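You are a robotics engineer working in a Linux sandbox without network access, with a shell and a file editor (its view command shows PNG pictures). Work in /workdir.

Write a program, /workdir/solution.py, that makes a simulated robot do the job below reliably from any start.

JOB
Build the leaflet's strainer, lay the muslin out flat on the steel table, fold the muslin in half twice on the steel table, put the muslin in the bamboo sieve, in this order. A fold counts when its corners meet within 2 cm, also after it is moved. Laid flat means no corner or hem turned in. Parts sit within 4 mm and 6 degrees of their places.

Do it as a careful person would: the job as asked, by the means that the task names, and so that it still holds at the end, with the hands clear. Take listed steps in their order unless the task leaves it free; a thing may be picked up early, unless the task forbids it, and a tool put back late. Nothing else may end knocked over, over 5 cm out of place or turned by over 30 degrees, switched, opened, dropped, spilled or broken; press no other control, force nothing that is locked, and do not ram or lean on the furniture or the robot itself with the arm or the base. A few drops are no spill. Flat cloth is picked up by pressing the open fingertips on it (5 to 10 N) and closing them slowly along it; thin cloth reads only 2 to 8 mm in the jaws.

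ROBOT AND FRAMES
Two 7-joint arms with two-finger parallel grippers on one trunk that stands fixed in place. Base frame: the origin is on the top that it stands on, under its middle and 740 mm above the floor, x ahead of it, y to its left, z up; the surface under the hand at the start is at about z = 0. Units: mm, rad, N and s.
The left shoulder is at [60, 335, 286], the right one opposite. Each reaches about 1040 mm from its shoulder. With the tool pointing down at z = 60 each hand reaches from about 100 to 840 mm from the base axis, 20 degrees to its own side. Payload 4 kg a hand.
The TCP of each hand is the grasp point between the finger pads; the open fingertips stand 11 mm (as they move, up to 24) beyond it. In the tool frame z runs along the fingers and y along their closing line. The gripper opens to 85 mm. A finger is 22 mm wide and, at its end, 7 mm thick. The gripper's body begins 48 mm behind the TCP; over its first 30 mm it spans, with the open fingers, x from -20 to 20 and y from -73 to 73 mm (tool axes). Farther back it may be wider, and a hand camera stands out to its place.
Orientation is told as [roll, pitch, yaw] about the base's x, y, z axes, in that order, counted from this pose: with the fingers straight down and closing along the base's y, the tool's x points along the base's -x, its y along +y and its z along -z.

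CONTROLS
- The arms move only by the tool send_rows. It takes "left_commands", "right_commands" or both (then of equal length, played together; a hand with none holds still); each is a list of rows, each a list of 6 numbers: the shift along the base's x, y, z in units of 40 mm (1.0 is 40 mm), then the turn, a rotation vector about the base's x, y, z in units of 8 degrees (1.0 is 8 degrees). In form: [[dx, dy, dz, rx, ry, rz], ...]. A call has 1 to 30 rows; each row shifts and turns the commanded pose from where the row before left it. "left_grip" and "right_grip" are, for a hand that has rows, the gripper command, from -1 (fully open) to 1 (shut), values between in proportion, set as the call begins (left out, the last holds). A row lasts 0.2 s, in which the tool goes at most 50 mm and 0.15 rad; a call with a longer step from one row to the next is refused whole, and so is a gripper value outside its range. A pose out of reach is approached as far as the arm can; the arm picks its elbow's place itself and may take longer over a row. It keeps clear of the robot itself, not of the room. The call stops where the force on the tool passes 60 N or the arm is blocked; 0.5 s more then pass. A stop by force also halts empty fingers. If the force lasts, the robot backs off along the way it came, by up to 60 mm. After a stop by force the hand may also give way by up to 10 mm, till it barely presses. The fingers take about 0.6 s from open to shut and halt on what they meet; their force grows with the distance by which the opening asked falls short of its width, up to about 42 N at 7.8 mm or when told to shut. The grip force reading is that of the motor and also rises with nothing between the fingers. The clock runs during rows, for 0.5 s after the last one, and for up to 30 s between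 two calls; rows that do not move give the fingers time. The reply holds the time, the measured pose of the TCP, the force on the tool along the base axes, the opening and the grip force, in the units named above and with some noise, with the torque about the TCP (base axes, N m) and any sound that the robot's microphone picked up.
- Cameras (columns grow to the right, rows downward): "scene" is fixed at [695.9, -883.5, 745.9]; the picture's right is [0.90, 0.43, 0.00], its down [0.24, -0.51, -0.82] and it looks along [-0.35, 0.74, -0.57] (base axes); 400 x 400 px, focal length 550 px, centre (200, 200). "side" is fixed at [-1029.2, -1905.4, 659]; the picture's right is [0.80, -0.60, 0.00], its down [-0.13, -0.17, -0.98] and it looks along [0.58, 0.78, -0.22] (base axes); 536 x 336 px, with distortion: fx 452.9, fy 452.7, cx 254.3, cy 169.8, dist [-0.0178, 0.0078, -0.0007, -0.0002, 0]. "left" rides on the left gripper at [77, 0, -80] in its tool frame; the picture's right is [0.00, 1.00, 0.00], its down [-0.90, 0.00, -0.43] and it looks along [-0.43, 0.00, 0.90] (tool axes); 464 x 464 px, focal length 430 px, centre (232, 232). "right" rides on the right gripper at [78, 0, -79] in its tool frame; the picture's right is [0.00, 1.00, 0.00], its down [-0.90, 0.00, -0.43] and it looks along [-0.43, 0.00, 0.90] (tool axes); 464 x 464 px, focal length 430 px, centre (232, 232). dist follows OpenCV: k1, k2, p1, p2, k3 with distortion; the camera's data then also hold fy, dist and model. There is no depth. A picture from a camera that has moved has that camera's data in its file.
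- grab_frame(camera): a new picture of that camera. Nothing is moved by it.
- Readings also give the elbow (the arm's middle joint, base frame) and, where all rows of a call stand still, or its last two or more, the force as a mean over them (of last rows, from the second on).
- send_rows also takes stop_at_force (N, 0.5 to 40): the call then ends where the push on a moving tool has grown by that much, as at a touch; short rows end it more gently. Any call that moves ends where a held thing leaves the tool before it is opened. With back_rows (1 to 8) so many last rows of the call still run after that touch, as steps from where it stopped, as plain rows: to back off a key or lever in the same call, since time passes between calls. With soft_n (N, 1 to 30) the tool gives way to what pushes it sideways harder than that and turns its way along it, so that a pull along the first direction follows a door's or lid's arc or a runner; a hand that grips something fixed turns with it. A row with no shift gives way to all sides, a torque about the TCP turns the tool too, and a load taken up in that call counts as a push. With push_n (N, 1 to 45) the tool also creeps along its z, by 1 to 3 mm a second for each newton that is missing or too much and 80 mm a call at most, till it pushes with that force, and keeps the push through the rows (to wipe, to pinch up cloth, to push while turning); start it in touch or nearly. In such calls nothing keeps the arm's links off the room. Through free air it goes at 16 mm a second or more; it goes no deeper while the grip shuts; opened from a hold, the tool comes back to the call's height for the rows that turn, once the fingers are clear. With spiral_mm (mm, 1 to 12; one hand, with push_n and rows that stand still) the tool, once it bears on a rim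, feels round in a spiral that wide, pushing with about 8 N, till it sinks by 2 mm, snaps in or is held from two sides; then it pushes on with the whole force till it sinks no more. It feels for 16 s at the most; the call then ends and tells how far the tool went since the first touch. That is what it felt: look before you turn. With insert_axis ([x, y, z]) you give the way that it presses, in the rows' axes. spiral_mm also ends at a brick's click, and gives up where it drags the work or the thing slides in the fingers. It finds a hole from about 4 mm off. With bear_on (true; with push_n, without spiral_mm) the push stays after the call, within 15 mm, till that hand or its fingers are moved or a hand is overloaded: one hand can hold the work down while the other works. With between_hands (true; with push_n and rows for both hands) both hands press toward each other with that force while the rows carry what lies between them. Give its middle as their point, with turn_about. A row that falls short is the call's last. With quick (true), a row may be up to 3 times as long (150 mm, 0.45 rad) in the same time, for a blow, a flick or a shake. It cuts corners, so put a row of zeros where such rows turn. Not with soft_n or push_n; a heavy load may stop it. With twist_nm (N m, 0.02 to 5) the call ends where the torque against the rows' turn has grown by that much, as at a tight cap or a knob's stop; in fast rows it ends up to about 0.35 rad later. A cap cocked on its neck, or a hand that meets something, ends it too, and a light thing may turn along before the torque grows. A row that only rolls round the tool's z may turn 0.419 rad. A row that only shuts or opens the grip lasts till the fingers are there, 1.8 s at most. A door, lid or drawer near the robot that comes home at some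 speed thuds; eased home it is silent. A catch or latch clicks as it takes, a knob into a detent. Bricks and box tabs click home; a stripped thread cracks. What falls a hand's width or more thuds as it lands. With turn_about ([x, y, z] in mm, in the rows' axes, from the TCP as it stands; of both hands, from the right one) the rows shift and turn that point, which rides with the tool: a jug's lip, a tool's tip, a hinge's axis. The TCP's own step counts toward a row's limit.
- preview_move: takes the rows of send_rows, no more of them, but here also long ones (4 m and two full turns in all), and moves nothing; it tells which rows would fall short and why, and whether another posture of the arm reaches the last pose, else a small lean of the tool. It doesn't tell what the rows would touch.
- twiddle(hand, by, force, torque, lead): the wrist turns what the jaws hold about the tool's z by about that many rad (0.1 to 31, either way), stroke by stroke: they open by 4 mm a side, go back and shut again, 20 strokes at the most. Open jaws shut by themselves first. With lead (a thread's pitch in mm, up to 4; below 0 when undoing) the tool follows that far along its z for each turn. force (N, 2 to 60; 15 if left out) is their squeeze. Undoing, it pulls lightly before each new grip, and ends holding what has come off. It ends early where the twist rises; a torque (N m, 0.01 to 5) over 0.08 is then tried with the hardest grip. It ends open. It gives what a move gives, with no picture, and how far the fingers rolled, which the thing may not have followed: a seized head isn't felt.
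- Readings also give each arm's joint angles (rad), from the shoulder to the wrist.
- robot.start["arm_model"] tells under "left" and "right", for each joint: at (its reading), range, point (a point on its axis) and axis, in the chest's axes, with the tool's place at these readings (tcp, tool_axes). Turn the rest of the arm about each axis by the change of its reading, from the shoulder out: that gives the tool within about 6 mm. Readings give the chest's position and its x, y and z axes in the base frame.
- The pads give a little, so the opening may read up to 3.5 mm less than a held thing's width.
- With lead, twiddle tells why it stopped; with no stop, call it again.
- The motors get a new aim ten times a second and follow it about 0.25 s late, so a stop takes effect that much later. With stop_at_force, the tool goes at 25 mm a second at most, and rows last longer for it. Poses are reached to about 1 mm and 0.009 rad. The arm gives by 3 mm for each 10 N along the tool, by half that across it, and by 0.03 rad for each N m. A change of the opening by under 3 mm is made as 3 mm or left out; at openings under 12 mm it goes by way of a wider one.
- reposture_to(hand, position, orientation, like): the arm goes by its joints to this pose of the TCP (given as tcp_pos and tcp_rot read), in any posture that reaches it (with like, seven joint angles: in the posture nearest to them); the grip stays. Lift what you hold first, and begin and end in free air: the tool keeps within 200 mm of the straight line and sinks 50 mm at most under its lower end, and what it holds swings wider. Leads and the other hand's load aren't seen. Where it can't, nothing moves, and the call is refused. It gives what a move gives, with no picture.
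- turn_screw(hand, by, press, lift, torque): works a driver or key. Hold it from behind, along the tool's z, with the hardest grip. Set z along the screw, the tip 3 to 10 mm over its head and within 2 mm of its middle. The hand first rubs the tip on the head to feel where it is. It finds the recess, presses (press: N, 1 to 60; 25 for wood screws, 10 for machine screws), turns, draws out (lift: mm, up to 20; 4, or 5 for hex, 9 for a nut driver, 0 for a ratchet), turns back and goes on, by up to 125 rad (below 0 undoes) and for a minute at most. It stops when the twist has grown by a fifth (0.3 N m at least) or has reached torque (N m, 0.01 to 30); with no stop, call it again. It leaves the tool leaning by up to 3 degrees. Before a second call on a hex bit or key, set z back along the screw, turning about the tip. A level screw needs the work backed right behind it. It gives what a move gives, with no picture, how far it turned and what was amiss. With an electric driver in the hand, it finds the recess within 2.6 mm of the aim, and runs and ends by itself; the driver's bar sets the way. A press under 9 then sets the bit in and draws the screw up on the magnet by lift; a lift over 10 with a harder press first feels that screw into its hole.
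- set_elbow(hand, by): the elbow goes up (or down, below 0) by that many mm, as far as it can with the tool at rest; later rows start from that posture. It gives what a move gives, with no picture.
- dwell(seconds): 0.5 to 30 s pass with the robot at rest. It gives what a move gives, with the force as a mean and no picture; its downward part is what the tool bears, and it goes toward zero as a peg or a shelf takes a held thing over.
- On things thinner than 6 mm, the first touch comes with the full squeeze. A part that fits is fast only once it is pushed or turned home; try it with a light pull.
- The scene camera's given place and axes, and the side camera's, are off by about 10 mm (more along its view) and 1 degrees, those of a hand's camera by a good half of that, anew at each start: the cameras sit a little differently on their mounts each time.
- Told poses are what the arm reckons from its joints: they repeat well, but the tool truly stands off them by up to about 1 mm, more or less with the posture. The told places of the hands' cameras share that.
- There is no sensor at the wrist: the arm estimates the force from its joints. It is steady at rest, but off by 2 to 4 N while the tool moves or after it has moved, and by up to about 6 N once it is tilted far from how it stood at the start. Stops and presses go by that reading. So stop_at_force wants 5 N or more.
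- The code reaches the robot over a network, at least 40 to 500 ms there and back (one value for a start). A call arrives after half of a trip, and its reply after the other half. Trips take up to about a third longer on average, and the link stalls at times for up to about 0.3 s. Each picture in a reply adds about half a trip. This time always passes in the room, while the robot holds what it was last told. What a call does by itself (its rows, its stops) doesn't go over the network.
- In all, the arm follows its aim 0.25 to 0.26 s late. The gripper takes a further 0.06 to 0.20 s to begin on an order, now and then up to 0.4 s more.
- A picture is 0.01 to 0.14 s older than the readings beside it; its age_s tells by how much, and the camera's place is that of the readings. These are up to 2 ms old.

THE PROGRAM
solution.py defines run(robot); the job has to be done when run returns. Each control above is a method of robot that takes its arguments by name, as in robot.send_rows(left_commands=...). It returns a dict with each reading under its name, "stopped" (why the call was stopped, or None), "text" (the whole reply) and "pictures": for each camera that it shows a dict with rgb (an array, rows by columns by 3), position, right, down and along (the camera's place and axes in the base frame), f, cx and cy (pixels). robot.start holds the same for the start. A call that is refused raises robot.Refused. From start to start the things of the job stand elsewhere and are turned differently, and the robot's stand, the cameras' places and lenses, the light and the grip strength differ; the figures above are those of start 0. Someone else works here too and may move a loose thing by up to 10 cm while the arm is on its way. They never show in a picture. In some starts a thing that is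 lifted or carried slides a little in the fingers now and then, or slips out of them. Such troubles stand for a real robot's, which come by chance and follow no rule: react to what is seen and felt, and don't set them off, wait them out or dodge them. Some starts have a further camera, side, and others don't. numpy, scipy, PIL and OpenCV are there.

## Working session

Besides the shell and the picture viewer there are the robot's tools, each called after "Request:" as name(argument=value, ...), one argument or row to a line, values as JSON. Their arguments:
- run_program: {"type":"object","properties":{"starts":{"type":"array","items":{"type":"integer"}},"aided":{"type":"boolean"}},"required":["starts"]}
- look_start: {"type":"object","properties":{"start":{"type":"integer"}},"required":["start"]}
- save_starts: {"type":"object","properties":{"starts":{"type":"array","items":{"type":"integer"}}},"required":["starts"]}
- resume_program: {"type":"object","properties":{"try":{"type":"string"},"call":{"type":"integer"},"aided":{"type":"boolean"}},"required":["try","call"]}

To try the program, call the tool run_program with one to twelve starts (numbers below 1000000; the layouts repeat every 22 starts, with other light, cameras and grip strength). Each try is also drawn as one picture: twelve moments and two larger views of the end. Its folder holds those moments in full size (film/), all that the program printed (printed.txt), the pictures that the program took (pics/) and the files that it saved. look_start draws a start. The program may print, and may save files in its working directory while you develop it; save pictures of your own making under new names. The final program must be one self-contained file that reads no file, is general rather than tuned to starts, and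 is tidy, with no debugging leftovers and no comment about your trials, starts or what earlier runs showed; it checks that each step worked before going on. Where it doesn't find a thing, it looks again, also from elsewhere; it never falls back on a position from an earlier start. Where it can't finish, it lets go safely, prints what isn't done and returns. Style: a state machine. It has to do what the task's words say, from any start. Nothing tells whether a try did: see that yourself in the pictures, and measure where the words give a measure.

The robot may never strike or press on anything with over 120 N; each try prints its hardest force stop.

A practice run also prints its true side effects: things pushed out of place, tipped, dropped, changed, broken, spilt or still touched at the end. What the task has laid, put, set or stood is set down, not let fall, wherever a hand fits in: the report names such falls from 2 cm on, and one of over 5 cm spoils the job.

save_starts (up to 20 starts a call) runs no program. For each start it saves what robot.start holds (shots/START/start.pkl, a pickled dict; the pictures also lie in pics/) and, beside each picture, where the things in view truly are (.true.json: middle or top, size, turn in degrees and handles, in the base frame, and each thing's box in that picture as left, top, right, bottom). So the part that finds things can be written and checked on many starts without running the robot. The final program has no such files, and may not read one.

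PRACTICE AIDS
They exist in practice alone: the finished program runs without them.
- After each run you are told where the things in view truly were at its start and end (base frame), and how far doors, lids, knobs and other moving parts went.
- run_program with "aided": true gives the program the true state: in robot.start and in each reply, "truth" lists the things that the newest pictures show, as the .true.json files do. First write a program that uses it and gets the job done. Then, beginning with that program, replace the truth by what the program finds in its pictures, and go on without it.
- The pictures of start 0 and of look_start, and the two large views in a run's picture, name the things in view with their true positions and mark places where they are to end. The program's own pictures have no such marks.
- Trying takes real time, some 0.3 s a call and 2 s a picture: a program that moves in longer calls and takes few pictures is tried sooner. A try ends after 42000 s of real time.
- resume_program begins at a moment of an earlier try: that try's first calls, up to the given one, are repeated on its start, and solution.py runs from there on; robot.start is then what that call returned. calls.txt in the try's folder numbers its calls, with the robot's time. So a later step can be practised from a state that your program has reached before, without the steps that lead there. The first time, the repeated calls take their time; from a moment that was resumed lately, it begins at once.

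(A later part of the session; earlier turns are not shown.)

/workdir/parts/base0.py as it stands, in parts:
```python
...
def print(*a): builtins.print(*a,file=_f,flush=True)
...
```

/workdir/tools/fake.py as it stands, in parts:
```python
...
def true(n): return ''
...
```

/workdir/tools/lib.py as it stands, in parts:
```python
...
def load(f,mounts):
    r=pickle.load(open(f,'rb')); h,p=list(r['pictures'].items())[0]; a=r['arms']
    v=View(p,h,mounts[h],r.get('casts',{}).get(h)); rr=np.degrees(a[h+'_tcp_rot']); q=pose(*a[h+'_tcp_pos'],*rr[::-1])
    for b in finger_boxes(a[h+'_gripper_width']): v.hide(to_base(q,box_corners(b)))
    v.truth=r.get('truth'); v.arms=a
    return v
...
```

```bash
cd /workdir && cat src/50_strainer.py
```

```text
# ---------------------------------------------------------------- the strainer

# Where the leaflet puts the parts, in the pan's frame.
SEATS = {BATTEN: (pose(0, -55, 66), pose(0, 55, 66)), SIEVE: (pose(0, 0, 83),)}
GRIPPED_WIDTH = {BATTEN: (12, 18), SIEVE: (4.5, 11)}
PART_OPENING = 32
# Views of the table (x, y, yaw, tilt), for the left and the right camera together.
LOOKOUTS = (((510, 290, 150, 0), (400, -280, 240, 10)), ((240, 270, 150, 25), (330, -20, 270, 10)))
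MORE_LOOKOUTS = (((560, 200, 210, 0), (200, -250, 210, 30)), ((220, 60, 180, 25), (530, -400, 180, 0)))


def lookout(x, y, yaw, tilt):
    return eye_pose((x, y, 0), 540, yaw, tilt)


def holds_of(shape):
    """The ways to grip a part, as the hand's pose in its frame."""
    for flip, pitch in itertools.product((0, 180), (0, 10, -10, 20, -20, 28, -28)):
        tips = 24 * np.cos(np.radians(pitch)) + 11 * abs(np.sin(np.radians(pitch)))
        if shape is BATTEN:
            yield from (pose(x, 0, tips + 3, flip, pitch) for x in (0, 20, -20, 40, -40))
        else:
            yield from (pose(*103.5 * direction(wall), tips + 11, wall + 90 + flip, pitch) for wall in range(0, 360, 90))


def balls_of(thing, holder):
    """Balls along a part's lower edges, in the frame of the hand that holds it."""
    x, y, _ = thing.shape.size / 2 - 8
    points = [(a, b, 12) for a in np.linspace(-x, x, 7) for b in np.linspace(-y, y, int(y / 30) + 2)]
    return np.column_stack([to_local(holder, to_base(thing.pose, points)), np.full(len(points), 12)])


class Strainer:
    """Finds the pan, the battens and the sieve, and puts them together."""

    def __init__(self, arms, room):
        self.arms, self.room = arms, room
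        self.pan = self.leaflet = None
        self.parts = {BATTEN: [], SIEVE: []}

    def sweep(self, lookouts):
        return [view for pair in lookouts
                for view in self.arms.look_from({hand: lookout(*where) for hand, where in zip(HANDS, pair)})]

    def survey(self):
        """Learns how the cameras sit, from the pan and the sieve, and where the leaflet and the table's edges are."""
        arms = self.arms
        for hand, where in zip(HANDS, LOOKOUTS[0]):
            arms.mounts[hand][:] = 0
            arms.reposture(hand, lookout(*where))
        views = self.sweep(LOOKOUTS)
        marks = candidates(SIEVE, views, count=1) + candidates(PAN, views, count=1)
        if len(marks) < 2:
            raise Setback("the pan or the sieve is not in view")
        for turn, distance in ((-80, 340), (0, 440), (80, 340)):
            views += arms.look_from({
                hand: arms.viewpoint(hand, at_height(mark.pose, mark.shape.size[2]), distance,
                                     180 + SIDE[hand] * turn + np.arange(-30, 31, 15), (0, 12, 25, 35))
                for hand, mark in zip(HANDS, marks)})
        fit(marks, views, (26, 20, 14, 7, 4, 3), calibrate=True)
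        if min(mark.match for mark in marks) < 0.7:
            raise Setback("the pictures of the pan and the sieve do not agree")
        self.pan = marks[1]
        arms.casts = {hand: np.median([view.cast for view in views if view.hand == hand], axis=0) for hand in HANDS}
        self.leaflet = find_leaflet(views) or find_leaflet(views + self.sweep(MORE_LOOKOUTS))
        if self.leaflet is None:
            raise Setback("the leaflet is not in view")
        for view in views:
            view.hide(self.leaflet.solids(8)[0])
        table = find_table(views)
        if table is None:
            raise Setback("the steel table is not in view")
        self.room.wall, self.room.right_edge, self.room.left_edge = table
        self.room.things = [self.leaflet, self.pan]

    def inspect_pan(self):
        """Measures the pan and whatever lies on it."""
        self.arms.park("left")
        top = at_height(self.pan.pose, 75)
        views = [self.arms.look_at("right", top - [0, 45, 0], 370, [270], [tilt]) for tilt in (0, 52)]
        for shape in (SIEVE, BATTEN):
            found = find(shape, views, SEATS[shape][0][2], ANYHOW)
            self.parts[shape] = [part for part in found if part.pose[2] > 40 and length(part.pose[:2] - top[:2]) < 110]
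            for part, view in itertools.product(self.parts[shape], views):
                for solid in part.solids():
                    view.hide(solid)
            if self.parts[SIEVE]:
                break
        pan = Thing(PAN, self.pan.pose.copy())
        fit([pan], views, (7, 4, 3))
        note('panfit', pan.pose, pan.seen, pan.match)
        if pan.match < 0.55 or length(pan.pose - self.pan.pose) > 12:
            self.pan = (candidates(PAN, self.sweep(LOOKOUTS), count=1) or [self.pan])[0]
            raise Setback("the pan is not where it was")
        self.pan = pan
        self.update_room()

    def find_loose_parts(self):
        """Looks over the table for the parts that are not on the pan."""
        views, loose = [], {}
        for lookouts in (LOOKOUTS, MORE_LOOKOUTS):
            for view in self.sweep(lookouts):
                for solid in (self.leaflet.solids(8)[0], self.pan.solids(18)[0]):
                    view.hide(solid)
                views.append(view)
            loose = {shape: find(shape, views)[:len(seats) - len(self.parts[shape])] for shape, seats in SEATS.items()}
            if all(len(self.parts[shape] + loose[shape]) == len(seats) for shape, seats in SEATS.items()):
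                break
        for shape in SEATS:
            self.parts[shape] += loose[shape]
        self.update_room()

    def update_room(self):
        self.room.things = [self.leaflet, self.pan] + self.parts[BATTEN] + self.parts[SIEVE]

    def sits(self, part, seat):
        off = part.pose - placed(self.pan.pose, seat)
        return length(off[:2]) < 3 and abs(off[2]) < 3.5 and abs(wrap(off[3], part.shape.period)) < 3

    def free_seats(self, shape):
        return [seat for seat in SEATS[shape] if not any(self.sits(part, seat) for part in self.parts[shape])]

    def plan(self, part, seat, hands=HANDS):
        """The easiest way to bring the part to its seat: the cost, the hand, its hold and the seat, turned to suit."""
        def cost(hand, p, ignore):
            tight = max(0, 8 - self.room.clearance(hand_balls(p, PART_OPENING), ignore))
            return max(strain(hand, p), strain(hand, p + pose(z=max(40, 140 - p[2])))) ** 3 + tight / 8

        plans = []
        for hand, hold in itertools.product(hands, holds_of(part.shape)):
            pick = unwound(hand, placed(part.pose, hold))
            awkward = cost(hand, pick, [part]) + abs(hold[4]) / 200 + abs(hold[0]) / 150 * (part.shape is BATTEN)
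            for turned in (seat - pose(yaw=hold[3]), seat - pose(yaw=hold[3] + 180)):
                put = unwound(hand, placed(placed(self.pan.pose, turned), hold))
                plans.append((awkward + cost(hand, put, [part, self.pan] + self.parts[BATTEN]) + abs(put[3] - pick[3]) / 900,
                              hand, hold, turned))
        return min(plans, key=lambda plan: plan[0])

    def add(self, shape):
        """Puts one more part of this shape in its place."""
        self.find_loose_parts()
        seats = self.free_seats(shape)
        parts = [part for part in self.parts[shape] if not any(self.sits(part, seat) for seat in SEATS[shape])]
        if not parts:
            raise Setback(f"no loose {shape.name} is in view")
        pairings = [[(part, self.plan(part, seat)) for part, seat in zip(parts, order)] for order in itertools.permutations(seats)]
        pairing = min(pairings, key=lambda pairs: sum(plan[0] for _, plan in pairs))
        part, (_, hand, hold, seat) = min(pairing, key=lambda pair: pair[0].pose[0] - 10 * pair[0].pose[2])
        self.arms.park(OTHER[hand])
        grasp = self.pick(hand, part, hold)
        try:
            self.seat(hand, part, grasp, seat)
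        except Slipped:
            raise
        except Setback:
            self.put_back(hand, part, grasp)
            raise

    def pick(self, hand, part, hold):
        arms, yaw = self.arms, part.pose[3]
        fit([part], [arms.look_at(hand, part.pose[:3], 330, yaw + np.array([60, 90, 120, 240, 270, 300]))])
        grasp = unwound(hand, placed(part.pose, hold))
        arms.travel({hand: grasp + pose(z=75)}, PART_OPENING)
        close_up = Thing(part.shape, part.pose.copy(), pose(4, 4, 0.01, 2, 0.01, 0.01))
        fit([close_up], [arms.look(hand)], (6, 4, 3))
        if min(part.match, close_up.match) < 0.4 or length(close_up.pose - part.pose) > 5:
            raise Setback(f"the {part.shape.name} is not where it was")
        arms.move({hand: grasp + pose(z=40)}, rest=0)
        if arms.move({hand: grasp}, step=5, stop_at_force=12):
            raise Setback(f"the fingers met something above the {part.shape.name}")
        arms.grip([hand], 0, rest=1)
        self.check_grip(hand, part)
        return grasp

    def check_grip(self, hand, part):
        low, high = GRIPPED_WIDTH[part.shape]
        if not low < self.arms.opening(hand) < high:
            raise Slipped(f"the {part.shape.name} is not between the fingers")

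    def carry(self, hand, part, grasp, goal):
        arms = self.arms
        up = arms.pose(hand)
        up[2] = max(goal[2], up[2] + 30)
        route = arms.route(hand, up, goal, balls_of(part, grasp), [part])
        arms.move({hand: [up] + route}, step=35, rest=2)
        self.check_grip(hand, part)
        arms.check_arrival({hand: goal})

    def measure_held(self, hand, part, grasp):
        """Looks with the other camera where the held part and the pan under it are."""
        arms, watcher = self.arms, OTHER[hand]
        expected = placed(arms.pose(hand), seen_from(grasp, part.pose))
        view = arms.look_at(watcher, at_height(expected, 110), 420, [180 + 90 * SIDE[watcher]], [45])
        arms.park(watcher)
        along = direction(arms.pose(hand)[3])
        slides = [(other.pose - expected)[:2] @ along for other in candidates(part.shape, [view], expected[2])]
        play = pose(*(0.1 + 20 * np.abs(along)), 3, 0.05, 5, 5 if part.shape is SIEVE else 0.01)
        guesses = [Thing(part.shape, expected + pose(*slide * along), play)
                   for slide in [0] + slides if abs(slide) < 110]
        for guess in guesses:
            fit([guess], [view], (16, 10, 5, 3))
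        held = max(guesses, key=lambda guess: guess.match)
        for solid in held.solids():
            view.hide(solid)
        pan = Thing(PAN, self.pan.pose.copy(), pose(3, 0.1, 0.01, 0.05, 0.01, 0.01))
        fit([pan], [view], (4, 3))
        note('held', [(g.pose, round(g.match, 2)) for g in guesses], 'expected', expected, 'pan', pan.pose[:2], pan.match, true('sieve'))
        if pan.match < 0.35 or held.match < 0.45:
            raise Setback(f"the pan or the held {part.shape.name} is not where it was")
        return held, pan

    def seat(self, hand, part, grasp, seat):
        """Lowers the part into its seat, and feels for the notches if it stops short of them."""
        arms = self.arms
        hover = placed(placed(self.pan.pose, seat), seen_from(part.pose, grasp)) + pose(z=50)
        self.carry(hand, part, grasp, unwound(hand, hover))
        held, pan = self.measure_held(hand, part, grasp)
        goal = placed(placed(pan.pose, seat), seen_from(held.pose, arms.pose(hand)))
        goal[3] = arms.pose(hand)[3] + wrap(goal[3] - arms.pose(hand)[3])
        for above in (22, 14):
            arms.move({hand: goal + pose(z=above)}, step=15)
        arms.check_arrival({hand: goal + pose(z=above)})
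        touched = arms.move({hand: goal - pose(z=2)}, step=3, stop_at_force=8)
        note('touched', hand, goal, touched, arms.pose(hand) - goal, arms.force(hand), true('sieve'))
        if part.shape is BATTEN and arms.pose(hand)[2] > goal[2] + 3:
            arms.shift([hand], (0, 0, 0), push_n=8, spiral_mm=4, insert_axis=[0, 0, -1])
            note('spiral', arms.pose(hand) - goal, true('sieve'))
        self.let_go(hand)

    def put_back(self, hand, part, grasp):
        self.arms.park(OTHER[hand])
        self.carry(hand, part, grasp, grasp + pose(z=110))
        self.arms.move({hand: grasp + pose(z=20)})
        self.arms.move({hand: grasp}, step=4, stop_at_force=9)
        self.let_go(hand)

    def let_go(self, hand):
        self.arms.grip([hand], PART_OPENING, rest=1)
        self.arms.shift([hand], (0, 0, 70), step=25)
```

```bash
cd /workdir && cat src/60_muslin.py src/shim.py src/x_build.py; echo ------; cat tmp/r.py; echo -----; cat tools/mk.sh tools/st.py tools/fake.py tools/lib.py
```

```text
# ---------------------------------------------------------------- the muslin

HEM = 315            # the muslin's side
FINGERTIPS = 24      # how far the shut fingertips stand beyond the grasp point
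PINCH_OPENING = 34
HANGING_HEIGHT, LAYING_RUN = 330, 390
STYLE = dict(turn=90, inset=16, steps=(0,), push=7)


def holding(tip):
    """The hand's pose in which its fingertips have this pose, with their lowest edge at its height."""
    edge = np.abs(axes_of(tip)[2, :2]) @ [11, 8]
    return pose(*to_base(tip, [0, 0, FINGERTIPS]) + [0, 0, edge], *tip[3:])


def awkwardness(room, poses):
    """Near 0 where the hands take these poses with ease and in the clear, over 1 at the limit."""
    cost, bodies = 0.0, []
    for hand, p in poses.items():
        balls = hand_balls(p, PINCH_OPENING)
        bodies.append(np.vstack([balls, arm_balls(hand, p)]))
        lowest = (balls[:, 2] - balls[:, 3])[balls[:, 3] > 10].min()
        cost += strain(hand, p) ** 4 + (max(0, 32 - room.clearance(bodies[-1]), 20 - lowest) / 12) ** 2
    if len(poses) > 1:
        crossed = (poses["right"] - poses["left"])[1]
        cost += (max(0, 35 - gap(*bodies)) / 18) ** 2 + (max(0, crossed) / 200) ** 2
    return cost


def plan_course(room, stations, limit=np.inf, give=(45, 45, 35), pinching=True):
    """Leans the hands to suit, at each of these poses of their fingertips. Gives the cost and the hands' poses.

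    `give` is the yaw, pitch and roll that cost as much as a pose at the limit.
    """
    hands = list(stations[0])
    leans, worst, course = np.zeros((len(hands), 6)), 0.0, []
    for k, station in enumerate(stations):
        def poses(leans):
            return {hand: holding(station[hand] + lean) for hand, lean in zip(hands, leans)}

        def cost(leans):
            return awkwardness(room, poses(leans)) + ((leans[:, 3:] / give) ** 2).sum() / 2

        changes = [way * change.reshape(-1, 6) for j, change in enumerate(np.eye(leans.size)) for way in (7, -7)
                   if j % 6 == 4 or (j % 6 > 2 and not (pinching and k == 0))]
        least, improving = cost(leans), True
        while improving and least > 0.02:
            improving = False
            for change in changes:
                while (value := cost(leans + change)) < least - 0.003:
                    least, leans, improving = value, leans + change, True
        worst = max(worst, least)
        if worst > limit:
            return np.inf, None
        course.append(poses(leans))
    return worst, course


def lanes_in(room):
    """For each direction of laying, the cost and the best place for the open muslin's middle."""
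    middles = Grid((220, -60), (460, 300), 10).points.reshape(-1, 2)
    rim = np.array([p for p in itertools.product(np.linspace(-HEM / 2, HEM / 2, 9), repeat=2) if HEM / 2 in np.abs(p)])
    lanes = []
    for angle in range(0, 360, 15):
        def crowding(points, z, margin):
            points = middles[:, None] + points @ axes_of(pose(yaw=angle))[:2, :2].T
            free = room.distances(at_height(points, z).reshape(-1, 3)).reshape(len(middles), -1)
            return (np.maximum(margin - np.minimum(free, room.left_edge - points[..., 1]).min(axis=1), 0) / 45) ** 2

        costs = (crowding(rim, 10, 50) + crowding(rim, 160, 110) + crowding(rim - [LAYING_RUN - HEM, 0], 10, 25)
                 + (length(middles - [340, 40]) / 300) ** 2)
        lanes.append((costs.min(), angle, middles[costs.argmin()]))
    return lanes


def laying(sides, yaws, span, angle, middle):
    """The fingertips' poses from where the muslin hangs free to where it lies."""
    end = HEM / 2 - 12
    return [{hand: pose(*middle + ahead * direction(angle) + side * span / 2 * direction(angle + 90), z, yaws[hand])
             for hand, side in sides.items()}
            for ahead, z in ((end - LAYING_RUN, HANGING_HEIGHT), (end - 200, 155), (end - 45, 25), (end, 5))]


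def hem_cost(outline, a, b):
    """Low where the outline between two tips looks like a whole hem between two corners."""
    span = length(b.place - a.place)
    bulge = (outline.stretch(a, b) - a.place) @ -across(unit(b.place - a.place))
    return (max(HEM - 10 - span, 4 * (span - HEM - 5), 0) / 100 + bulge.max() / 30 - bulge.min() / 100
            + sum(max(tip.angle - 92, (tip.angle - 92) / 6) for tip in (a, b)) / 40)


class Muslin:
    """Spreads, folds and carries the muslin with both hands."""

    def __init__(self, arms, room):
        self.arms, self.room = arms, room
        self.lanes = lanes_in(room)
        self.place = min(self.lanes)[2]
        self.outline = None

    def glance(self, place, turn=35):
        """A view from each hand, looking back towards the robot, where the steel mirrors least."""
        return self.arms.look_from({
            hand: self.arms.viewpoint(hand, at_height(place + [-15, 50 * SIDE[hand]], 0), 560,
                                      [180 + turn * SIDE[hand]], (20, 28)) for hand in HANDS})

    def look(self):
        """Finds the whole outline."""
        views, place = [], self.place
        for elsewhere in ((330, -60), (330, 260), (200, 60)):
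            views += self.glance(np.clip(place, (230, -90), (420, 170)))
            self.outline = find_cloth(views, self.room)
            if self.outline is not None and len(self.outline.hidden) < 12:
                break
            place = elsewhere if self.outline is None else self.outline.hidden.mean(axis=0)
        if self.outline is None:
            raise Setback("the muslin is not in view on the table")
        self.place = self.outline.middle
        note('LOOK', len(views), int(self.outline.area), self.outline.size, self.place, true('muslin'))
        return self.outline

    def follow(self, course, step=30, **options):
        self.arms.move({hand: [poses[hand] for poses in course] for hand in course[0]}, step=step, **options)
        self.arms.check_arrival(course[-1])

    def pinch(self, poses):
        """Presses the open fingertips on the cloth and closes them along it."""
        arms, hands = self.arms, list(poses)
        arms.travel_together({hand: p + pose(z=85) for hand, p in poses.items()}, PINCH_OPENING)
        arms.move({hand: p + pose(z=4) for hand, p in poses.items()}, step=20)
        arms.shift(hands, (0, 0, 0), rest=3, push_n=STYLE['push'])
        note('pressed', [(arms.pose(h), arms.force(h)) for h in hands])
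        for opening in STYLE['steps']:
            arms.grip(hands, opening, push_n=STYLE['push'])
        arms.shift(hands, (0, 0, 15), step=8)
        note('pinched', [arms.opening(h) for h in hands])
        if STYLE.get('snap'): [arms.look(h) for h in hands]; note('held', true('muslin'))
        self.check_hold(hands)

    def check_hold(self, hands):
        if min(map(self.arms.opening, hands)) < 0.4:
            raise Slipped("the muslin is not between the fingers")

    def let_go(self, hands):
        self.arms.grip(hands, PINCH_OPENING)
        self.arms.shift(hands, (0, 0, 70), step=20, rest=0)

    def plan_laying(self, a, b):
        """The easiest way to lift the muslin by two tips and lay it out behind them."""
        facing, first_span = heading(b.place - a.place) - 90, length(b.place - a.place) - 25
        best, plan = min(self.lanes)[0] + 2, None
        for extra, angle, middle in sorted((cost + abs(wrap(angle - facing)) / 300, angle, middle)
                                           for cost, angle, middle in self.lanes):
            turn = wrap(angle - facing)
            for hands, flips in itertools.product((HANDS, HANDS[::-1]), itertools.product((0, 180), repeat=2)):
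                if extra + 0.15 > best:
                    break
                sides, pinch, yaws = dict(zip(hands, (-1, 1))), {}, {}
                for hand, tip, flip in zip(hands, (a, b), flips):
                    outward = heading(tip.outward)
                    pinch[hand] = unwound(hand, pose(*tip.place - STYLE['inset'] * tip.outward, 0, outward + STYLE['turn'] + flip))
                    yaws[hand] = pinch[hand][3] + turn + wrap(facing + 45 * sides[hand] - outward) / 2
                lay = laying(sides, yaws, HEM - 25, angle, middle)
                start, goal = (a.place + b.place) / 2, np.mean([p[:2] for p in lay[0].values()], axis=0)
                carry = [{hand: pose(*start + done * (goal - start) + side * first_span / 2 * direction(facing + 90 + done * turn),
                                     HANGING_HEIGHT, pinch[hand][3] + done * (yaws[hand] - pinch[hand][3]))
                          for hand, side in sides.items()} for done in np.linspace(0, 1, 2 + int(abs(turn) / 35))]
                lift = {hand: p + pose(z=100) for hand, p in pinch.items()}
                cost, course = plan_course(self.room, [pinch, lift] + carry + lay, min(1.5, best - extra))
                if course:
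                    best, plan = cost + extra, (course[:-len(lay)], sides, yaws, angle, middle)
        return best, plan

    def stretch(self, sides, angle):
        """Draws the hands apart till the cloth between them is taut. Gives how far apart they are then."""
        arms = self.arms
        outward = {hand: side * direction(angle + 90) for hand, side in sides.items()}

        def span():
            return sum(to_base(arms.pose(hand), [0, 0, -FINGERTIPS])[:2] @ way for hand, way in outward.items())

        def pull():
            return -np.mean([arms.force(hand)[:2] @ way for hand, way in outward.items()])

        slack = pull()
        for _ in range(4):
            wide = {hand: arms.pose(hand) + pose(*way * (HEM + 30 - span()) / 2) for hand, way in outward.items()}
            stopped = arms.move(wide, step=3, stop_at_force=7)
            note('stretch', stopped, span(), slack, pull(), [arms.opening(h) for h in HANDS])
            if not stopped or pull() - slack > 3:
                break
        self.check_hold(HANDS)
        return span() - 8

    def spread(self):
        """Lifts the muslin by the two tips likeliest to be the ends of a hem, stretches it and lays it out."""
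        outline = self.outline
        pairs = [(hem_cost(outline, a, b), a, b) for a, b in itertools.permutations(outline.tips, 2)
                 if length(a.place - b.place) > 130]
        for c, a, b in sorted(pairs, key=lambda pair: pair[0]):
            cost, plan = self.plan_laying(a, b)
            note('PAIR', c, a.place, a.angle, b.place, b.angle, 'cost', cost, plan and plan[3:])
            if plan:
                break
        else:
            raise Setback("no two tips of the muslin are within reach")
        course, sides, yaws, angle, self.place = plan
        self.pinch(course[0])
        self.follow(course[1:], step=40)
        span = self.stretch(sides, angle)
        if STYLE.get('snap'): self.arms.robot.grab_frame(camera='scene'); note('hanging', true('muslin'))
        self.follow(plan_course(self.room, laying(sides, yaws, span, angle, self.place), pinching=False)[1])
        self.let_go(HANDS)

    def smooth(self, start, end, anchor):
        """Holds the cloth down at the anchor, and strokes it from start to end with the other hand."""
        arms, best, plan = self.arms, 1.5, None
        for (stroker, holder), flip, yaw in itertools.product((HANDS, HANDS[::-1]), (90, 270), (180, 120, 240)):
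            hold, first = unwound(holder, pose(*anchor, 0, yaw)), unwound(stroker, pose(*start, 0, heading(end - start) + flip))
            cost, course = plan_course(self.room, [{holder: hold, stroker: first + pose(*done * (end - start))} for done in (0, 1)], best)
            if course:
                best, plan = cost, (stroker, holder, course)
        if plan is None:
            raise Setback("a corner of the muslin is out of reach")
        stroker, holder, (first, last) = plan
        arms.travel_together({hand: p + pose(z=60) for hand, p in first.items()}, 0)
        arms.move({hand: p + pose(z=3) for hand, p in first.items()}, step=20)
        arms.shift(HANDS, (0, 0, 0), push_n=7)
        note('stroke', best, stroker, arms.pose(stroker), arms.force(stroker), arms.force(holder))
        raised = pose(z=arms.pose(stroker)[2] - first[stroker][2] + STYLE['stroke'])
        arms.move({stroker: [first[stroker] + raised, last[stroker] + raised]}, step=8)
        note(arms.pose(stroker), arms.force(stroker))
        arms.shift(HANDS, (0, 0, 60), step=30)
        if STYLE.get('snap'): arms.look(stroker); note(true('muslin'))

    def plan_fold(self, k):
        """The easiest way to bring side k of the outline's box over to the opposite side."""
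        F = STYLE['fold']
        a, b, far_b, far_a = np.roll(self.outline.box, -k, axis=0)
        way, width = unit(far_a - a), length(far_a - a)
        best, plan = 1.5, None
        for hands, flips in itertools.product((HANDS, HANDS[::-1]), itertools.product((0, 180), repeat=2)):
            stations = [{} for _ in range(9)]
            for hand, corner, side, flip in zip(hands, (a, b), (1, -1), flips):
                frame = pose(*corner - side * F['side'] * across(way), 0, heading(way))
                grip = pose(yaw=90 - side * F['turn'] + flip)
                frame[3] += unwound(hand, placed(frame, grip))[3] - placed(frame, grip)[3]
                run = width - F['inset'] - F['short']
                for station, done, rise in zip(stations, (0, 0.04, 0.25, 0.45, 0.6, 0.8, 0.93, 1, 1 + F['sweep'] / run), (0, 0.1, 0.3, 0.4, 0.38, 0.24, 0.12, 0, 0)):
                    tilted = pose(F['inset'] + done * run, 0, rise * run + min(done, 1) * F['z'], 0, F['tilt'] * np.clip(2 * done - 0.8, 0, 1))
                    station[hand] = placed(placed(frame, tilted), grip)
            cost, course = plan_course(self.room, stations, best, give=(25, 35, 35))
            if course:
                best, plan = cost, course
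        return best, k, plan

    def fold(self, sides):
        cost, k, course = min(self.plan_fold(k) for k in sides)
        note('FOLD', cost, k, self.outline.box[k], STYLE['fold'], course and course[-2])
        if course is None:
            raise Setback("the muslin's corners are out of reach")
        self.pinch(course[0])
        self.follow(course[1:-1], step=18)
        if STYLE.get('snap'): [self.arms.look(h) for h in HANDS]; note('down', true('muslin'))
        self.arms.grip(HANDS, STYLE['fold']['open'])
        if STYLE.get('snap'): [self.arms.look(h) for h in HANDS]; note('open', true('muslin'))
        self.follow(course[-1:], step=8)
        self.arms.shift(HANDS, (0, 0, 60), step=20)
        if STYLE.get('snap'): [self.arms.look(h) for h in HANDS]; note('up', true('muslin'))

# ---- practice shim
import pickle, time, builtins, traceback, sys
np.set_printoptions(precision=1,suppress=True,linewidth=250)
_f=open('log.txt','w'); _T0=time.time()
class Spy:
    n=0; t=0; truth={}
    def __init__(s,r):
        s.r=r; s.Refused=r.Refused; s.start=r.start
        if 'left_tcp_pos' not in s.start: s.start=r.dwell(seconds=0.5)
        s.last=s.start
    def __getattr__(s,name):
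        def call(**k):
            r=getattr(s.r,name)(**k); Spy.n+=1
            if r.get('truth'): Spy.truth=r['truth']
            if name=='grab_frame':
                fr=sys._getframe(1).f_locals.get('self')
                pickle.dump(dict(r,arms={a:b for a,b in s.last.items() if a!='pictures'},mounts=getattr(fr,'mounts',None),casts=getattr(fr,'casts',{})),open(f'p{Spy.n:03d}.pkl','wb'))
            elif 'left_tcp_pos' in r:
                s.last=r; Spy.t=r['t']
                extra=[l for l in r['text'].split('\n') if not l.startswith(('left_','right_','t:','chest','left joints','right joints')) and 'as much as was asked' not in l]
                if extra or name!='send_rows': note('   !',name,str(extra)[:260])
            return r
        return call
def note(*a): builtins.print(f'[{Spy.n} t{Spy.t:.0f} r{time.time()-_T0:.0f}]',*[round(float(x),2) if isinstance(x,(float,np.floating)) else str(x).replace('\n','') for x in a],file=_f,flush=True)
def true(name):
    return [(t['centre'],t['yaw'],t['tilt']) if name!='muslin' else (np.array(t['own_corners'],int).tolist(),t['top_z'],t['lies_open']) for t in Spy.truth if name in t['name'] and 'centre' in t]
def build(robot):
    room=Room(); arms=Arms(robot,room); S=Strainer(arms,room)
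    S.survey(); note('survey',arms.mounts,S.leaflet.pose,room.wall,room.right_edge,room.left_edge)
    for it in range(9):
        try:
            S.inspect_pan(); note('pan',S.pan.pose,S.pan.match,[(p.pose,round(p.match,2)) for k in SEATS for p in S.parts[k]],true('pan'),true('sieve'))
            if not S.free_seats(SIEVE): break
            S.add(BATTEN if S.free_seats(BATTEN) and not S.parts[SIEVE] else SIEVE)
        except Setback as e:
            note('SETBACK',e)
            for h in HANDS:
                if arms.pose(h)[2]<200: S.let_go(h)
    pickle.dump(dict(mounts=arms.mounts,casts=arms.casts,leaflet=S.leaflet.pose,pan=S.pan.pose,sieve=S.parts[SIEVE][0].pose,table=(room.wall,room.right_edge,room.left_edge)),open('state.pk','wb'))
    arms.park(*HANDS); note('BUILT')
    return room,arms,S
------
def run(robot):
  try:
    room,arms,S=restore(Spy(robot)); STYLE['snap']=1
    M=Muslin(arms,room)
    o=M.look(); STYLE['stroke']=2.5
    c=min(o.box,key=o.depth); m=-o.depth(c); u=unit(c-o.box.mean(0)); note('depths',[round(o.depth(c)) for c in o.box])
    M.smooth(c-(2*m+40)*u,c+15*u,c-270*u)
    h='left'; k=np.array(true('muslin')[0][0][1]); p=arms.pose(h); p[:2]=k[:2]-u*15; arms.move({h:p}); p[2]=29; arms.move({h:p}); p[:2]+=u*15; arms.move({h:p},step=5)
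    arms.shift([h],(0,0,0),push_n=10,rest=15); arms.look(h); note('patting',true('muslin')); arms.shift([h],(0,0,50)); arms.look(h); note('patted',true('muslin'))
    arms.robot.dwell(seconds=15); arms.look(h); note('later',true('muslin'))
    o=M.look(); note('depths',[round(o.depth(c)) for c in o.box])
    STYLE['fold']=dict(turn=0,side=16,inset=10,short=18,z=6,tilt=25,sweep=35,open=24)
    M.fold(range(4)); M.look()
    STYLE['fold'].update(z=10,inset=14)
    M.fold((1,3)); M.look()
  except Exception as e: note(traceback.format_exc()); print('EXC',e)
-----
#!/bin/bash
cd /workdir; cat src/[1-7]*.py src/shim.py "$@" > solution.py; python3 -c "import solution"
# writes tmp/st.py: restore(robot) for the given run dirs (picked by the true leaflet + mounts are per start, so key on joint/time)
import sys,pickle,numpy as np,re
out={}
for d in sys.argv[1:]:
    d,call=d.split(':')
    st=pickle.load(open(f'runs/{d}/state.pk','rb'))
    t=float([l for l in open(f'runs/{d}/calls.txt') if l.startswith(call+' ')][0].split()[1])
    cv=lambda v:{k:cv(x) for k,x in v.items()} if isinstance(v,dict) else np.array(v).tolist()
    out[t]=cv(st)
open('tmp/st.py','w').write(f'STATES={out!r}\n'+'''
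def restore(robot):
    st=STATES[min(STATES,key=lambda t:abs(t-robot.r.start.get('t',robot.start['t']-1)))]
    pickle.dump(st,open('state.pk','wb'))
    room=Room(); room.wall,room.right_edge,room.left_edge=st['table']
    room.things=[Thing(s,np.array(st[s.name])) for s in (LEAFLET,PAN,SIEVE)]
    arms=Arms(robot,room); arms.mounts={h:np.array(m) for h,m in st['mounts'].items()}; arms.casts={h:np.array(m) for h,m in st.get('casts',{}).items()}
    arms.last_yaw={h:unwound(h,arms.pose(h))[3] for h in HANDS}
    S=Strainer(arms,room); S.leaflet,S.pan=room.things[:2]; S.parts[SIEVE]=room.things[2:]
    return room,arms,S
''')
exec(open('/workdir/tools/lib.py').read())
def note(*a): print(*[round(float(x),2) if isinstance(x,(float,np.floating)) else x for x in a])
def true(n): return ''
class FA(Arms):
    def __init__(s,room): s.room=room; s.P=dict(PARKED)
    def pose(s,h): return s.P[h].copy()
    def opening(s,h): return 32
    def go(s,routes,opening):
        s.n=max(len(r) for r in routes.values()); s.P.update({h:r[-1].copy() for h,r in routes.items()})
    def look_from(s,v): s.travel_together(v,85); return []
import glob,pickle,sys,time
sys.path.insert(0,'/workdir/tools')
from mont import mont
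for f in sorted(glob.glob('/workdir/src/[1-8]*.py')): exec(compile(open(f).read(),f,'exec'))
np.set_printoptions(precision=1,suppress=True,linewidth=200)
def load(f,mounts):
    r=pickle.load(open(f,'rb')); h,p=list(r['pictures'].items())[0]; a=r['arms']
    v=View(p,h,mounts[h],r.get('casts',{}).get(h)); rr=np.degrees(a[h+'_tcp_rot']); q=pose(*a[h+'_tcp_pos'],*rr[::-1])
    for b in finger_boxes(a[h+'_gripper_width']): v.hide(to_base(q,box_corners(b)))
    v.truth=r.get('truth'); v.arms=a
    return v
def draw(v,things,sc=1):
    im=cv2.resize(v.rgb.astype(np.uint8),None,fx=sc,fy=sc,interpolation=cv2.INTER_CUBIC)
    m=cv2.resize(v.clear,im.shape[1::-1])==0; im[m]=im[m]//2+np.array([0,60,0],np.uint8)
    for t in things:
        P,_=outline_points(t,v)
        for p in v.project(to_base(t.pose,P)): cv2.circle(im,tuple(int(x) for x in np.clip((p+.5)*sc,-1e4,1e4)),0 if sc<1.5 else 1,(0,255,0),-1)
    return im
def loadp(f):
    r=pickle.load(open(f,'rb')); return load(f,r['mounts'])
def tr(v,name): return [t for t in v.truth if name in t['name'] and 'centre' in t]
def room_of(d):
    st=pickle.load(open(d+'/state.pk','rb')); room=Room(); room.wall,room.right_edge,room.left_edge=st['table']
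    room.things=[Thing(s,np.array(st[s.name])) for s in (LEAFLET,PAN,SIEVE)]; return room
def loadc(f,room):
    v=loadp(f); a=v.arms; o=OTHER[v.hand]; q=pose(*a[o+'_tcp_pos'],*np.degrees(a[o+'_tcp_rot'])[::-1])
    for *c,r in hand_balls(q,a[o+'_gripper_width']): v.hide(c+box_corners([(-r,r)]*3)@v.told_axes.T)
    return v
def ortho(views,o,c=None,half=260,cell=1.6):
    c=np.round(o.middle if c is None else c); G=Grid(tuple(c-half),tuple(c+half),cell)
    ms=[(sample(v.balanced,v.project(at_height(G.points,2))),v.from_above(v.warmth,G,2)[1]) for v in views]
    im=ms[0][0]*0.5
    for a,s in ms[::-1]: im[s]=a[s]
    im=np.clip(im,0,255).astype(np.uint8); P=lambda p:tuple(np.round(G.pixel(p)).astype(int).tolist())
    if o is not None:
        for p in o.points[::2]: cv2.circle(im,P(p),0,(0,255,0),-1)
        for p in o.hidden: cv2.circle(im,P(p),1,(255,128,0),-1)
        for t in o.tips: cv2.line(im,P(t.place),P(t.place+t.outward*(170-t.angle)/3),(255,255,0),1)
    for t in tr(views[0],'muslin') if views[0].truth else []:
        for i,q in enumerate(t.get('own_corners',[])): cv2.circle(im,P(q),4,[(255,0,0),(0,200,0),(0,0,255),(255,0,255)][i],1)
    return im[::-1,::-1].copy()
```

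```bash
cd /workdir && ls runs | tail -30 && ls runs/016* && cat runs/016*/log.txt | cut -c1-420 && tail -30 runs/016*/calls.txt | cut -c1-150; cat tmp/st.py | head -1 | cut -c1-2500
```

```text
010_start11
010_start14
010_start20
010_start9
011_start1
011_start10
011_start12
011_start13
011_start15
011_start2
011_start3
011_start4
011_start5
011_start6
011_start7
011_start8
012_start8
013_start0
013_start1
013_start10
013_start11
013_start14
013_start16
013_start17
013_start20
013_start3
013_start9
014_start14
015_start10
016_start14
calls.txt
film
film.png
log.txt
p002.pkl
p003.pkl
p009.pkl
p014.pkl
p016.pkl
p018.pkl
p020.pkl
p021.pkl
p027.pkl
p028.pkl
p030.pkl
p031.pkl
p033.pkl
p034.pkl
p037.pkl
p038.pkl
p041.pkl
p042.pkl
pics
printed.txt
solution.py
state.pk
[3 t328 r6] LOOK 2 92480 [317.  310.4] [288.3 104.5] [([[294, -120, 13], [476, 104, 20], [281, 323, 1], [80, 96, 1]], 20.0, 0.94)]
[3 t328 r6] depths [-25, -5, -20, -1]
[6 t338 r18] stroke 0.01 left [415.4 101.4  24.7 270.   -0.2  -0.1] [-2.3  0.5  5.3] [ 1.3 -0.9  2.9]
[7 t341 r32] [520.2 105.3  27.1 269.8  -6.9   0.1] [-0.4  0.2 -0.5]
[9 t343 r35] [([[295, -121, 12], [499, 104, 17], [283, 323, 1], [79, 96, 1]], 17.0, 0.96)]
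[14 t350 r52] patting [([[305, -122, 10], [520, 103, 8], [297, 324, 1], [88, 97, 2]], 10.0, 0.97)]
[16 t352 r54] patted [([[305, -122, 10], [512, 104, 17], [297, 324, 1], [88, 97, 2]], 17.0, 0.97)]
[17 t367 r66]    ! dwell []
[18 t367 r66] later [([[305, -122, 10], [512, 104, 17], [297, 324, 1], [88, 97, 2]], 17.0, 0.97)]
[21 t371 r69] LOOK 2 96059 [315.9 315.7] [301.9 103.6] [([[305, -122, 10], [512, 104, 17], [297, 324, 1], [88, 97, 2]], 17.0, 0.97)]
[21 t371 r69] depths [-13, -1, -10, -3]
[21 t371 r72] FOLD 1.03 3 [295.8 325.7] {'turn': 0, 'side': 16, 'inset': 10, 'short': 18, 'z': 6, 'tilt': 25, 'sweep': 35, 'open': 24} {'left': array([500.9, 108. ,  31.7,  59.8,   7. ,   4. ]), 'right': array([ 309.2, -102. ,   32.3,  225.8,   -7. ,  -25. ])}
[24 t384 r83] pressed [(array([295.2, 310.1,  25.8,  45.6,  13.9,  -0.3]), array([0.9, 2.4, 6.2])), (array([ 97. , 107.8,  26.1, 225.9, -13.9,   0. ]), array([ 1.3, -2.5,  5. ]))]
[26 t386 r91] pinched [1.6, 1.6]
[28 t386 r92] held [([[292, -112, 10], [498, 113, 17], [300, 317, 13], [87, 97, 19]], 23.0, 0.94)]
[31 t392 r117] down [([[298, -117, 3], [511, 108, 7], [505, 119, 7], [294, -105, 12]], 19.0, 0.47)]
[34 t394 r122] open [([[298, -117, 5], [513, 106, 5], [504, 115, 19], [304, -112, 13]], 19.0, 0.49)]
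[38 t397 r131] up [([[298, -117, 4], [513, 107, 4], [517, 108, 16], [305, -113, 12]], 16.0, 0.5)]
[40 t408 r138]    ! reposture_to []
[42 t408 r139] LOOK 2 48255 [320.3 157.3] [356.6  45.9] [([[298, -117, 4], [513, 107, 4], [517, 108, 16], [305, -113, 12]], 16.0, 0.5)]
[42 t408 r140] FOLD 1.5 1 [524.1 103.4] {'turn': 0, 'side': 16, 'inset': 14, 'short': 18, 'z': 10, 'tilt': 25, 'sweep': 35, 'open': 24} None
[42 t408 r140] Traceback (most recent call last):  File "solution.py", line 1347, in run    M.fold((1,3)); M.look()    ~~~~~~^^^^^^^  File "solution.py", line 1286, in fold    raise Setback("the muslin's corners are out of reach")<run_path>.Setback: the muslin's corners are out of reach
159 350.3 s send_rows
160 350.4 s grab_frame
161 351.7 s send_rows
162 351.8 s grab_frame
163 367.4 s dwell
164 367.5 s grab_frame
165 371.1 s send_rows
166 371.2 s grab_frame
167 371.4 s grab_frame
168 380.4 s send_rows
169 382.2 s send_rows
170 383.6 s send_rows
171 384.7 s send_rows
172 385.9 s send_rows
173 386.0 s grab_frame
174 386.1 s grab_frame
175 392.2 s send_rows
176 392.3 s grab_frame
177 392.4 s grab_frame
178 393.5 s send_rows
179 393.6 s grab_frame
180 393.7 s grab_frame
181 395.6 s send_rows
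182 397.2 s send_rows
183 397.2 s grab_frame
184 397.4 s grab_frame
185 402.9 s send_rows
186 408.4 s reposture_to
187 408.5 s grab_frame
188 408.6 s grab_frame
STATES={325.6: {'mounts': {'left': [6.2706451014549, 4.3374042785954865, 5.207162189607893, -0.43778870309841833, -0.9367900175756987, 0.2942715090550155], 'right': [0.53096055589231, 2.3355877191724743, 2.552007381603322, 0.36023978744980495, 0.3281092348504175, -0.307514940665321]}, 'casts': {'left': [0.9605973004790005, 1.0, 1.0491706553244704], 'right': [0.9737506639002294, 1.0, 1.0408107741923882]}, 'leaflet': [494.0, -176.0, 0.0, -1.5, 26.0, 0.0], 'pan': [339.25056465276515, -319.8845879802006, 0.0020990187177936923, 0.33822473883513626, 0.00022720428418609602, -0.0008646627272650064], 'sieve': [338.57964034131464, -318.40352439574093, 83.58347538893227, 0.5953980336194439, -0.013096742750310211, -0.0016608166191619384], 'table': [731.0, -455.0, 451.0]}, 384.4: {'mounts': {'left': [2.2128174785666785, -1.5124617179808721, -6.226640405000876, -0.042305203813778294, 0.04548005380069252, 0.2876776294191301], 'right': [5.026707608043664, 0.8753365270907639, 4.196763548121915, -0.4934965717006148, -0.21625573689197383, -0.40895405945676594]}, 'casts': {'left': [0.9411996443478158, 1.0, 1.0408107741923882], 'right': [0.9284859780747147, 1.0, 1.0575976837366112]}, 'leaflet': [506.0, -128.0, 0.0, 6.0, 26.0, 0.0], 'pan': [341.2054090476449, -319.58967417615827, -0.001123299762478164, -0.08232097413936862, -0.0012915793115014038, 0.00020503513845767017], 'sieve': [340.4172555512165, -318.8112229548579, 83.15924913934974, 0.33542921921047086, 0.01752160537866161, -0.0015679788540793069], 'table': [728.0, -455.0, 451.0]}}
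```

```bash
cd /workdir && python3 - <<'E'
import json,glob
for s in range(22):
    f=sorted(glob.glob(f'shots/{s}/pics/*scene*.true.json')+glob.glob(f'shots/{s}/*scene*.true.json'))
    T=json.load(open(f[0]))
    if s==0: print(json.dumps(T)[:3000])
    T=T if isinstance(T,list) else T.get('things',T)
    print(s,[(t['name'][:10],[round(x) for x in t.get('centre',t.get('middle',[0]))[:2]],round(t.get('yaw',0))) for t in T if 'batten' not in t['name']])
E
```

```text
{"time_s": 0.0, "things": [{"name": "sieve batten", "centre": [520.0, 203.0, 13.0], "size": [267.0, 24.0, 26.0], "yaw": -94.0, "tilt": 0, "foot_top_z": [0.0, 26.0], "box": [309, 170, 355, 238]}, {"name": "sieve batten", "centre": [342.0, 234.0, 13.0], "size": [267.0, 24.0, 26.0], "yaw": -103.0, "tilt": 0, "foot_top_z": [0.0, 26.0], "box": [231, 152, 297, 208]}, {"name": "bamboo sieve", "centre": [162.0, 147.0, 21.0], "size": [216.0, 216.0, 42.0], "yaw": 3.0, "tilt": 0, "foot_top_z": [0.0, 42.0], "box": [127, 144, 241, 217]}, {"name": "muslin", "centre": [270.0, -79.0, 14.0], "corners": [[156.0, -57.0, 5.0], [182.0, -171.0, 1.0], [385.0, -82.0, 1.0], [322.0, -3.0, 20.0]], "top_z": 55.0, "own_corners": [[385.0, -82.0, 1.0], [323.0, -18.0, 2.0], [193.0, -106.0, 1.0], [182.0, -171.0, 1.0]], "lies_open": 0.24, "box": [127, 222, 236, 269]}, {"name": "steel table", "top": [320.0, -54.0, 0.0], "size": [899.0, 810.0], "yaw": 90.0}, {"name": "bamboo sieve", "top": [162.0, 147.0, 4.0], "size": [198.0, 198.0], "yaw": -177.0}, {"name": "light switch rocker", "centre": [734.0, 150.0, 453.0], "handles": [[735.0, 150.0, 433.0]], "moves": "turns", "axis": [0.0, -1.0, 0.0], "pivot": [736.0, 150.0, 453.0], "now": 7.0, "shut_open": [-7.0, 7.0]}, {"name": "strainer leaflet", "centre": [612.0, -175.0, 133.0], "size": [420.0, 193.0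, 265.0], "yaw": -95.0, "tilt": 0, "foot_top_z": [0.0, 265.0], "box": [233, 174, 400, 400]}, {"name": "blue syrup pan", "centre": [340.0, -370.0, 38.0], "size": [240.0, 190.0, 75.0], "yaw": 0.0, "tilt": 0, "foot_top_z": [0.0, 75.0], "box": [47, 271, 234, 400]}]}
0 [('bamboo sie', [162, 147], 3), ('muslin', [270, -79], 0), ('steel tabl', [0], 90), ('bamboo sie', [0], -177), ('light swit', [734, 150], 0), ('strainer l', [612, -175], -95), ('blue syrup', [340, -370], 0)]
1 [('bamboo sie', [261, 332], 0), ('muslin', [304, 47], 0), ('steel tabl', [0], 90), ('bamboo sie', [0], -180), ('strainer l', [545, -37], -93), ('light swit', [684, 250], 0), ('blue syrup', [290, -270], 0)]
2 [('bamboo sie', [206, 151], -90), ('muslin', [327, -89], 0), ('bamboo sie', [0], 90), ('strainer l', [595, -178], -95), ('light swit', [735, 150], 0), ('blue syrup', [340, -370], 0)]
3 [('bamboo sie', [253, 229], 81), ('muslin', [241, -55], 0), ('steel tabl', [0], 90), ('bamboo sie', [0], -99), ('strainer l', [590, -122], -89), ('blue syrup', [340, -370], 0), ('door', [772, 899], 0)]
4 [('bamboo sie', [284, 243], 165), ('muslin', [324, -47], 0), ('steel tabl', [0], 90), ('bamboo sie', [0], -15), ('strainer l', [591, -132], -88), ('blue syrup', [340, -320], 0), ('light swit', [734, 200], 0)]
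5 [('bamboo sie', [277, 225], 8), ('muslin', [345, -60], 0), ('steel tabl', [0], 90), ('bamboo sie', [0], -172), ('strainer l', [576, -129], -91), ('light swit', [735, 200], 0), ('blue syrup', [340, -320], 0)]
6 [('bamboo sie', [248, 204], 9), ('muslin', [382, -44], 0), ('steel tabl', [0], 90), ('bamboo sie', [0], -171), ('strainer l', [612, -137], -88), ('light swit', [735, 200], 0), ('blue syrup', [340, -320], 0)]
7 [('bamboo sie', [295, 264], 170), ('muslin', [302, -28], 0), ('steel tabl', [0], 90), ('bamboo sie', [0], -10), ('strainer l', [593, -94], -91), ('light swit', [734, 200], 0), ('blue syrup', [340, -320], 0)]
8 [('bamboo sie', [269, 246], 28), ('muslin', [327, -68], 0), ('steel tabl', [0], 90), ('bamboo sie', [0], -152), ('strainer l', [608, -121], -95), ('light swit', [734, 200], 0), ('blue syrup', [340, -320], 0)]
9 [('bamboo sie', [284, 208], 72), ('muslin', [299, -77], 0), ('steel tabl', [0], 90), ('bamboo sie', [0], -108), ('strainer l', [620, -114], -93), ('light swit', [735, 150], 0), ('blue syrup', [340, -370], 0)]
10 [('bamboo sie', [244, 220], 95), ('muslin', [380, -42], 0), ('steel tabl', [0], 90), ('bamboo sie', [0], -85), ('light swit', [735, 200], 0), ('strainer l', [600, -118], -83), ('blue syrup', [340, -320], 0)]
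11 [('bamboo sie', [311, 260], 3), ('muslin', [349, 15], 0), ('steel tabl', [0], 90), ('bamboo sie', [0], -177), ('strainer l', [605, -160], -92), ('blue syrup', [340, -320], 0), ('light swit', [735, 200], 0)]
12 [('bamboo sie', [269, 219], -100), ('muslin', [258, -27], 0), ('steel tabl', [0], 90), ('bamboo sie', [0], 80), ('strainer l', [602, -176], -91), ('blue syrup', [340, -320], 0), ('light swit', [735, 200], 0)]
13 [('bamboo sie', [273, 264], 12), ('muslin', [288, 19], 0), ('steel tabl', [0], 90), ('bamboo sie', [0], -168), ('strainer l', [607, -159], -96), ('blue syrup', [340, -320], 0), ('light swit', [734, 200], 0)]
14 [('bamboo sie', [229, 214], -89), ('muslin', [296, -33], 0), ('steel tabl', [0], 90), ('bamboo sie', [0], 91), ('strainer l', [590, -178], -91), ('blue syrup', [340, -320], 0), ('light swit', [735, 200], 0)]
15 [('bamboo sie', [269, 189], 75), ('muslin', [382, -80], 0), ('steel tabl', [0], 90), ('bamboo sie', [0], -105), ('strainer l', [609, -188], -90), ('light swit', [735, 150], 0), ('blue syrup', [340, -370], 0)]
16 [('bamboo sie', [245, 278], 6), ('muslin', [298, -41], 0), ('steel tabl', [0], 90), ('bamboo sie', [0], -174), ('strainer l', [613, -194], -93), ('light swit', [734, 200], 0), ('blue syrup', [340, -320], 0)]
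17 [('bamboo sie', [251, 209], -94), ('muslin', [312, -73], 0), ('steel tabl', [0], 90), ('bamboo sie', [0], 86), ('strainer l', [594, -169], -86), ('light swit', [734, 200], 0), ('blue syrup', [340, -320], 0)]
18 [('bamboo sie', [209, 152], 5), ('muslin', [268, -90], 0), ('steel tabl', [0], 90), ('bamboo sie', [0], -175), ('strainer l', [599, -168], -94), ('blue syrup', [340, -370], 0)]
19 [('bamboo sie', [257, 243], -105), ('muslin', [359, 0], 0), ('steel tabl', [0], 90), ('bamboo sie', [0], 75), ('strainer l', [587, -141], -87), ('light swit', [735, 200], 0), ('blue syrup', [340, -320], 0)]
20 [('bamboo sie', [156, 148], 91), ('muslin', [295, -52], 0), ('steel tabl', [0], 90), ('bamboo sie', [0], -89), ('light swit', [684, 150], 0), ('strainer l', [538, -112], -87), ('blue syrup', [290, -370], 0)]
21 [('bamboo sie', [263, 221], 10), ('muslin', [279, -47], 0), ('steel tabl', [0], 90), ('bamboo sie', [0], -170), ('light swit', [735, 200], 0), ('strainer l', [619, -98], -88), ('blue syrup', [340, -320], 0)]
```

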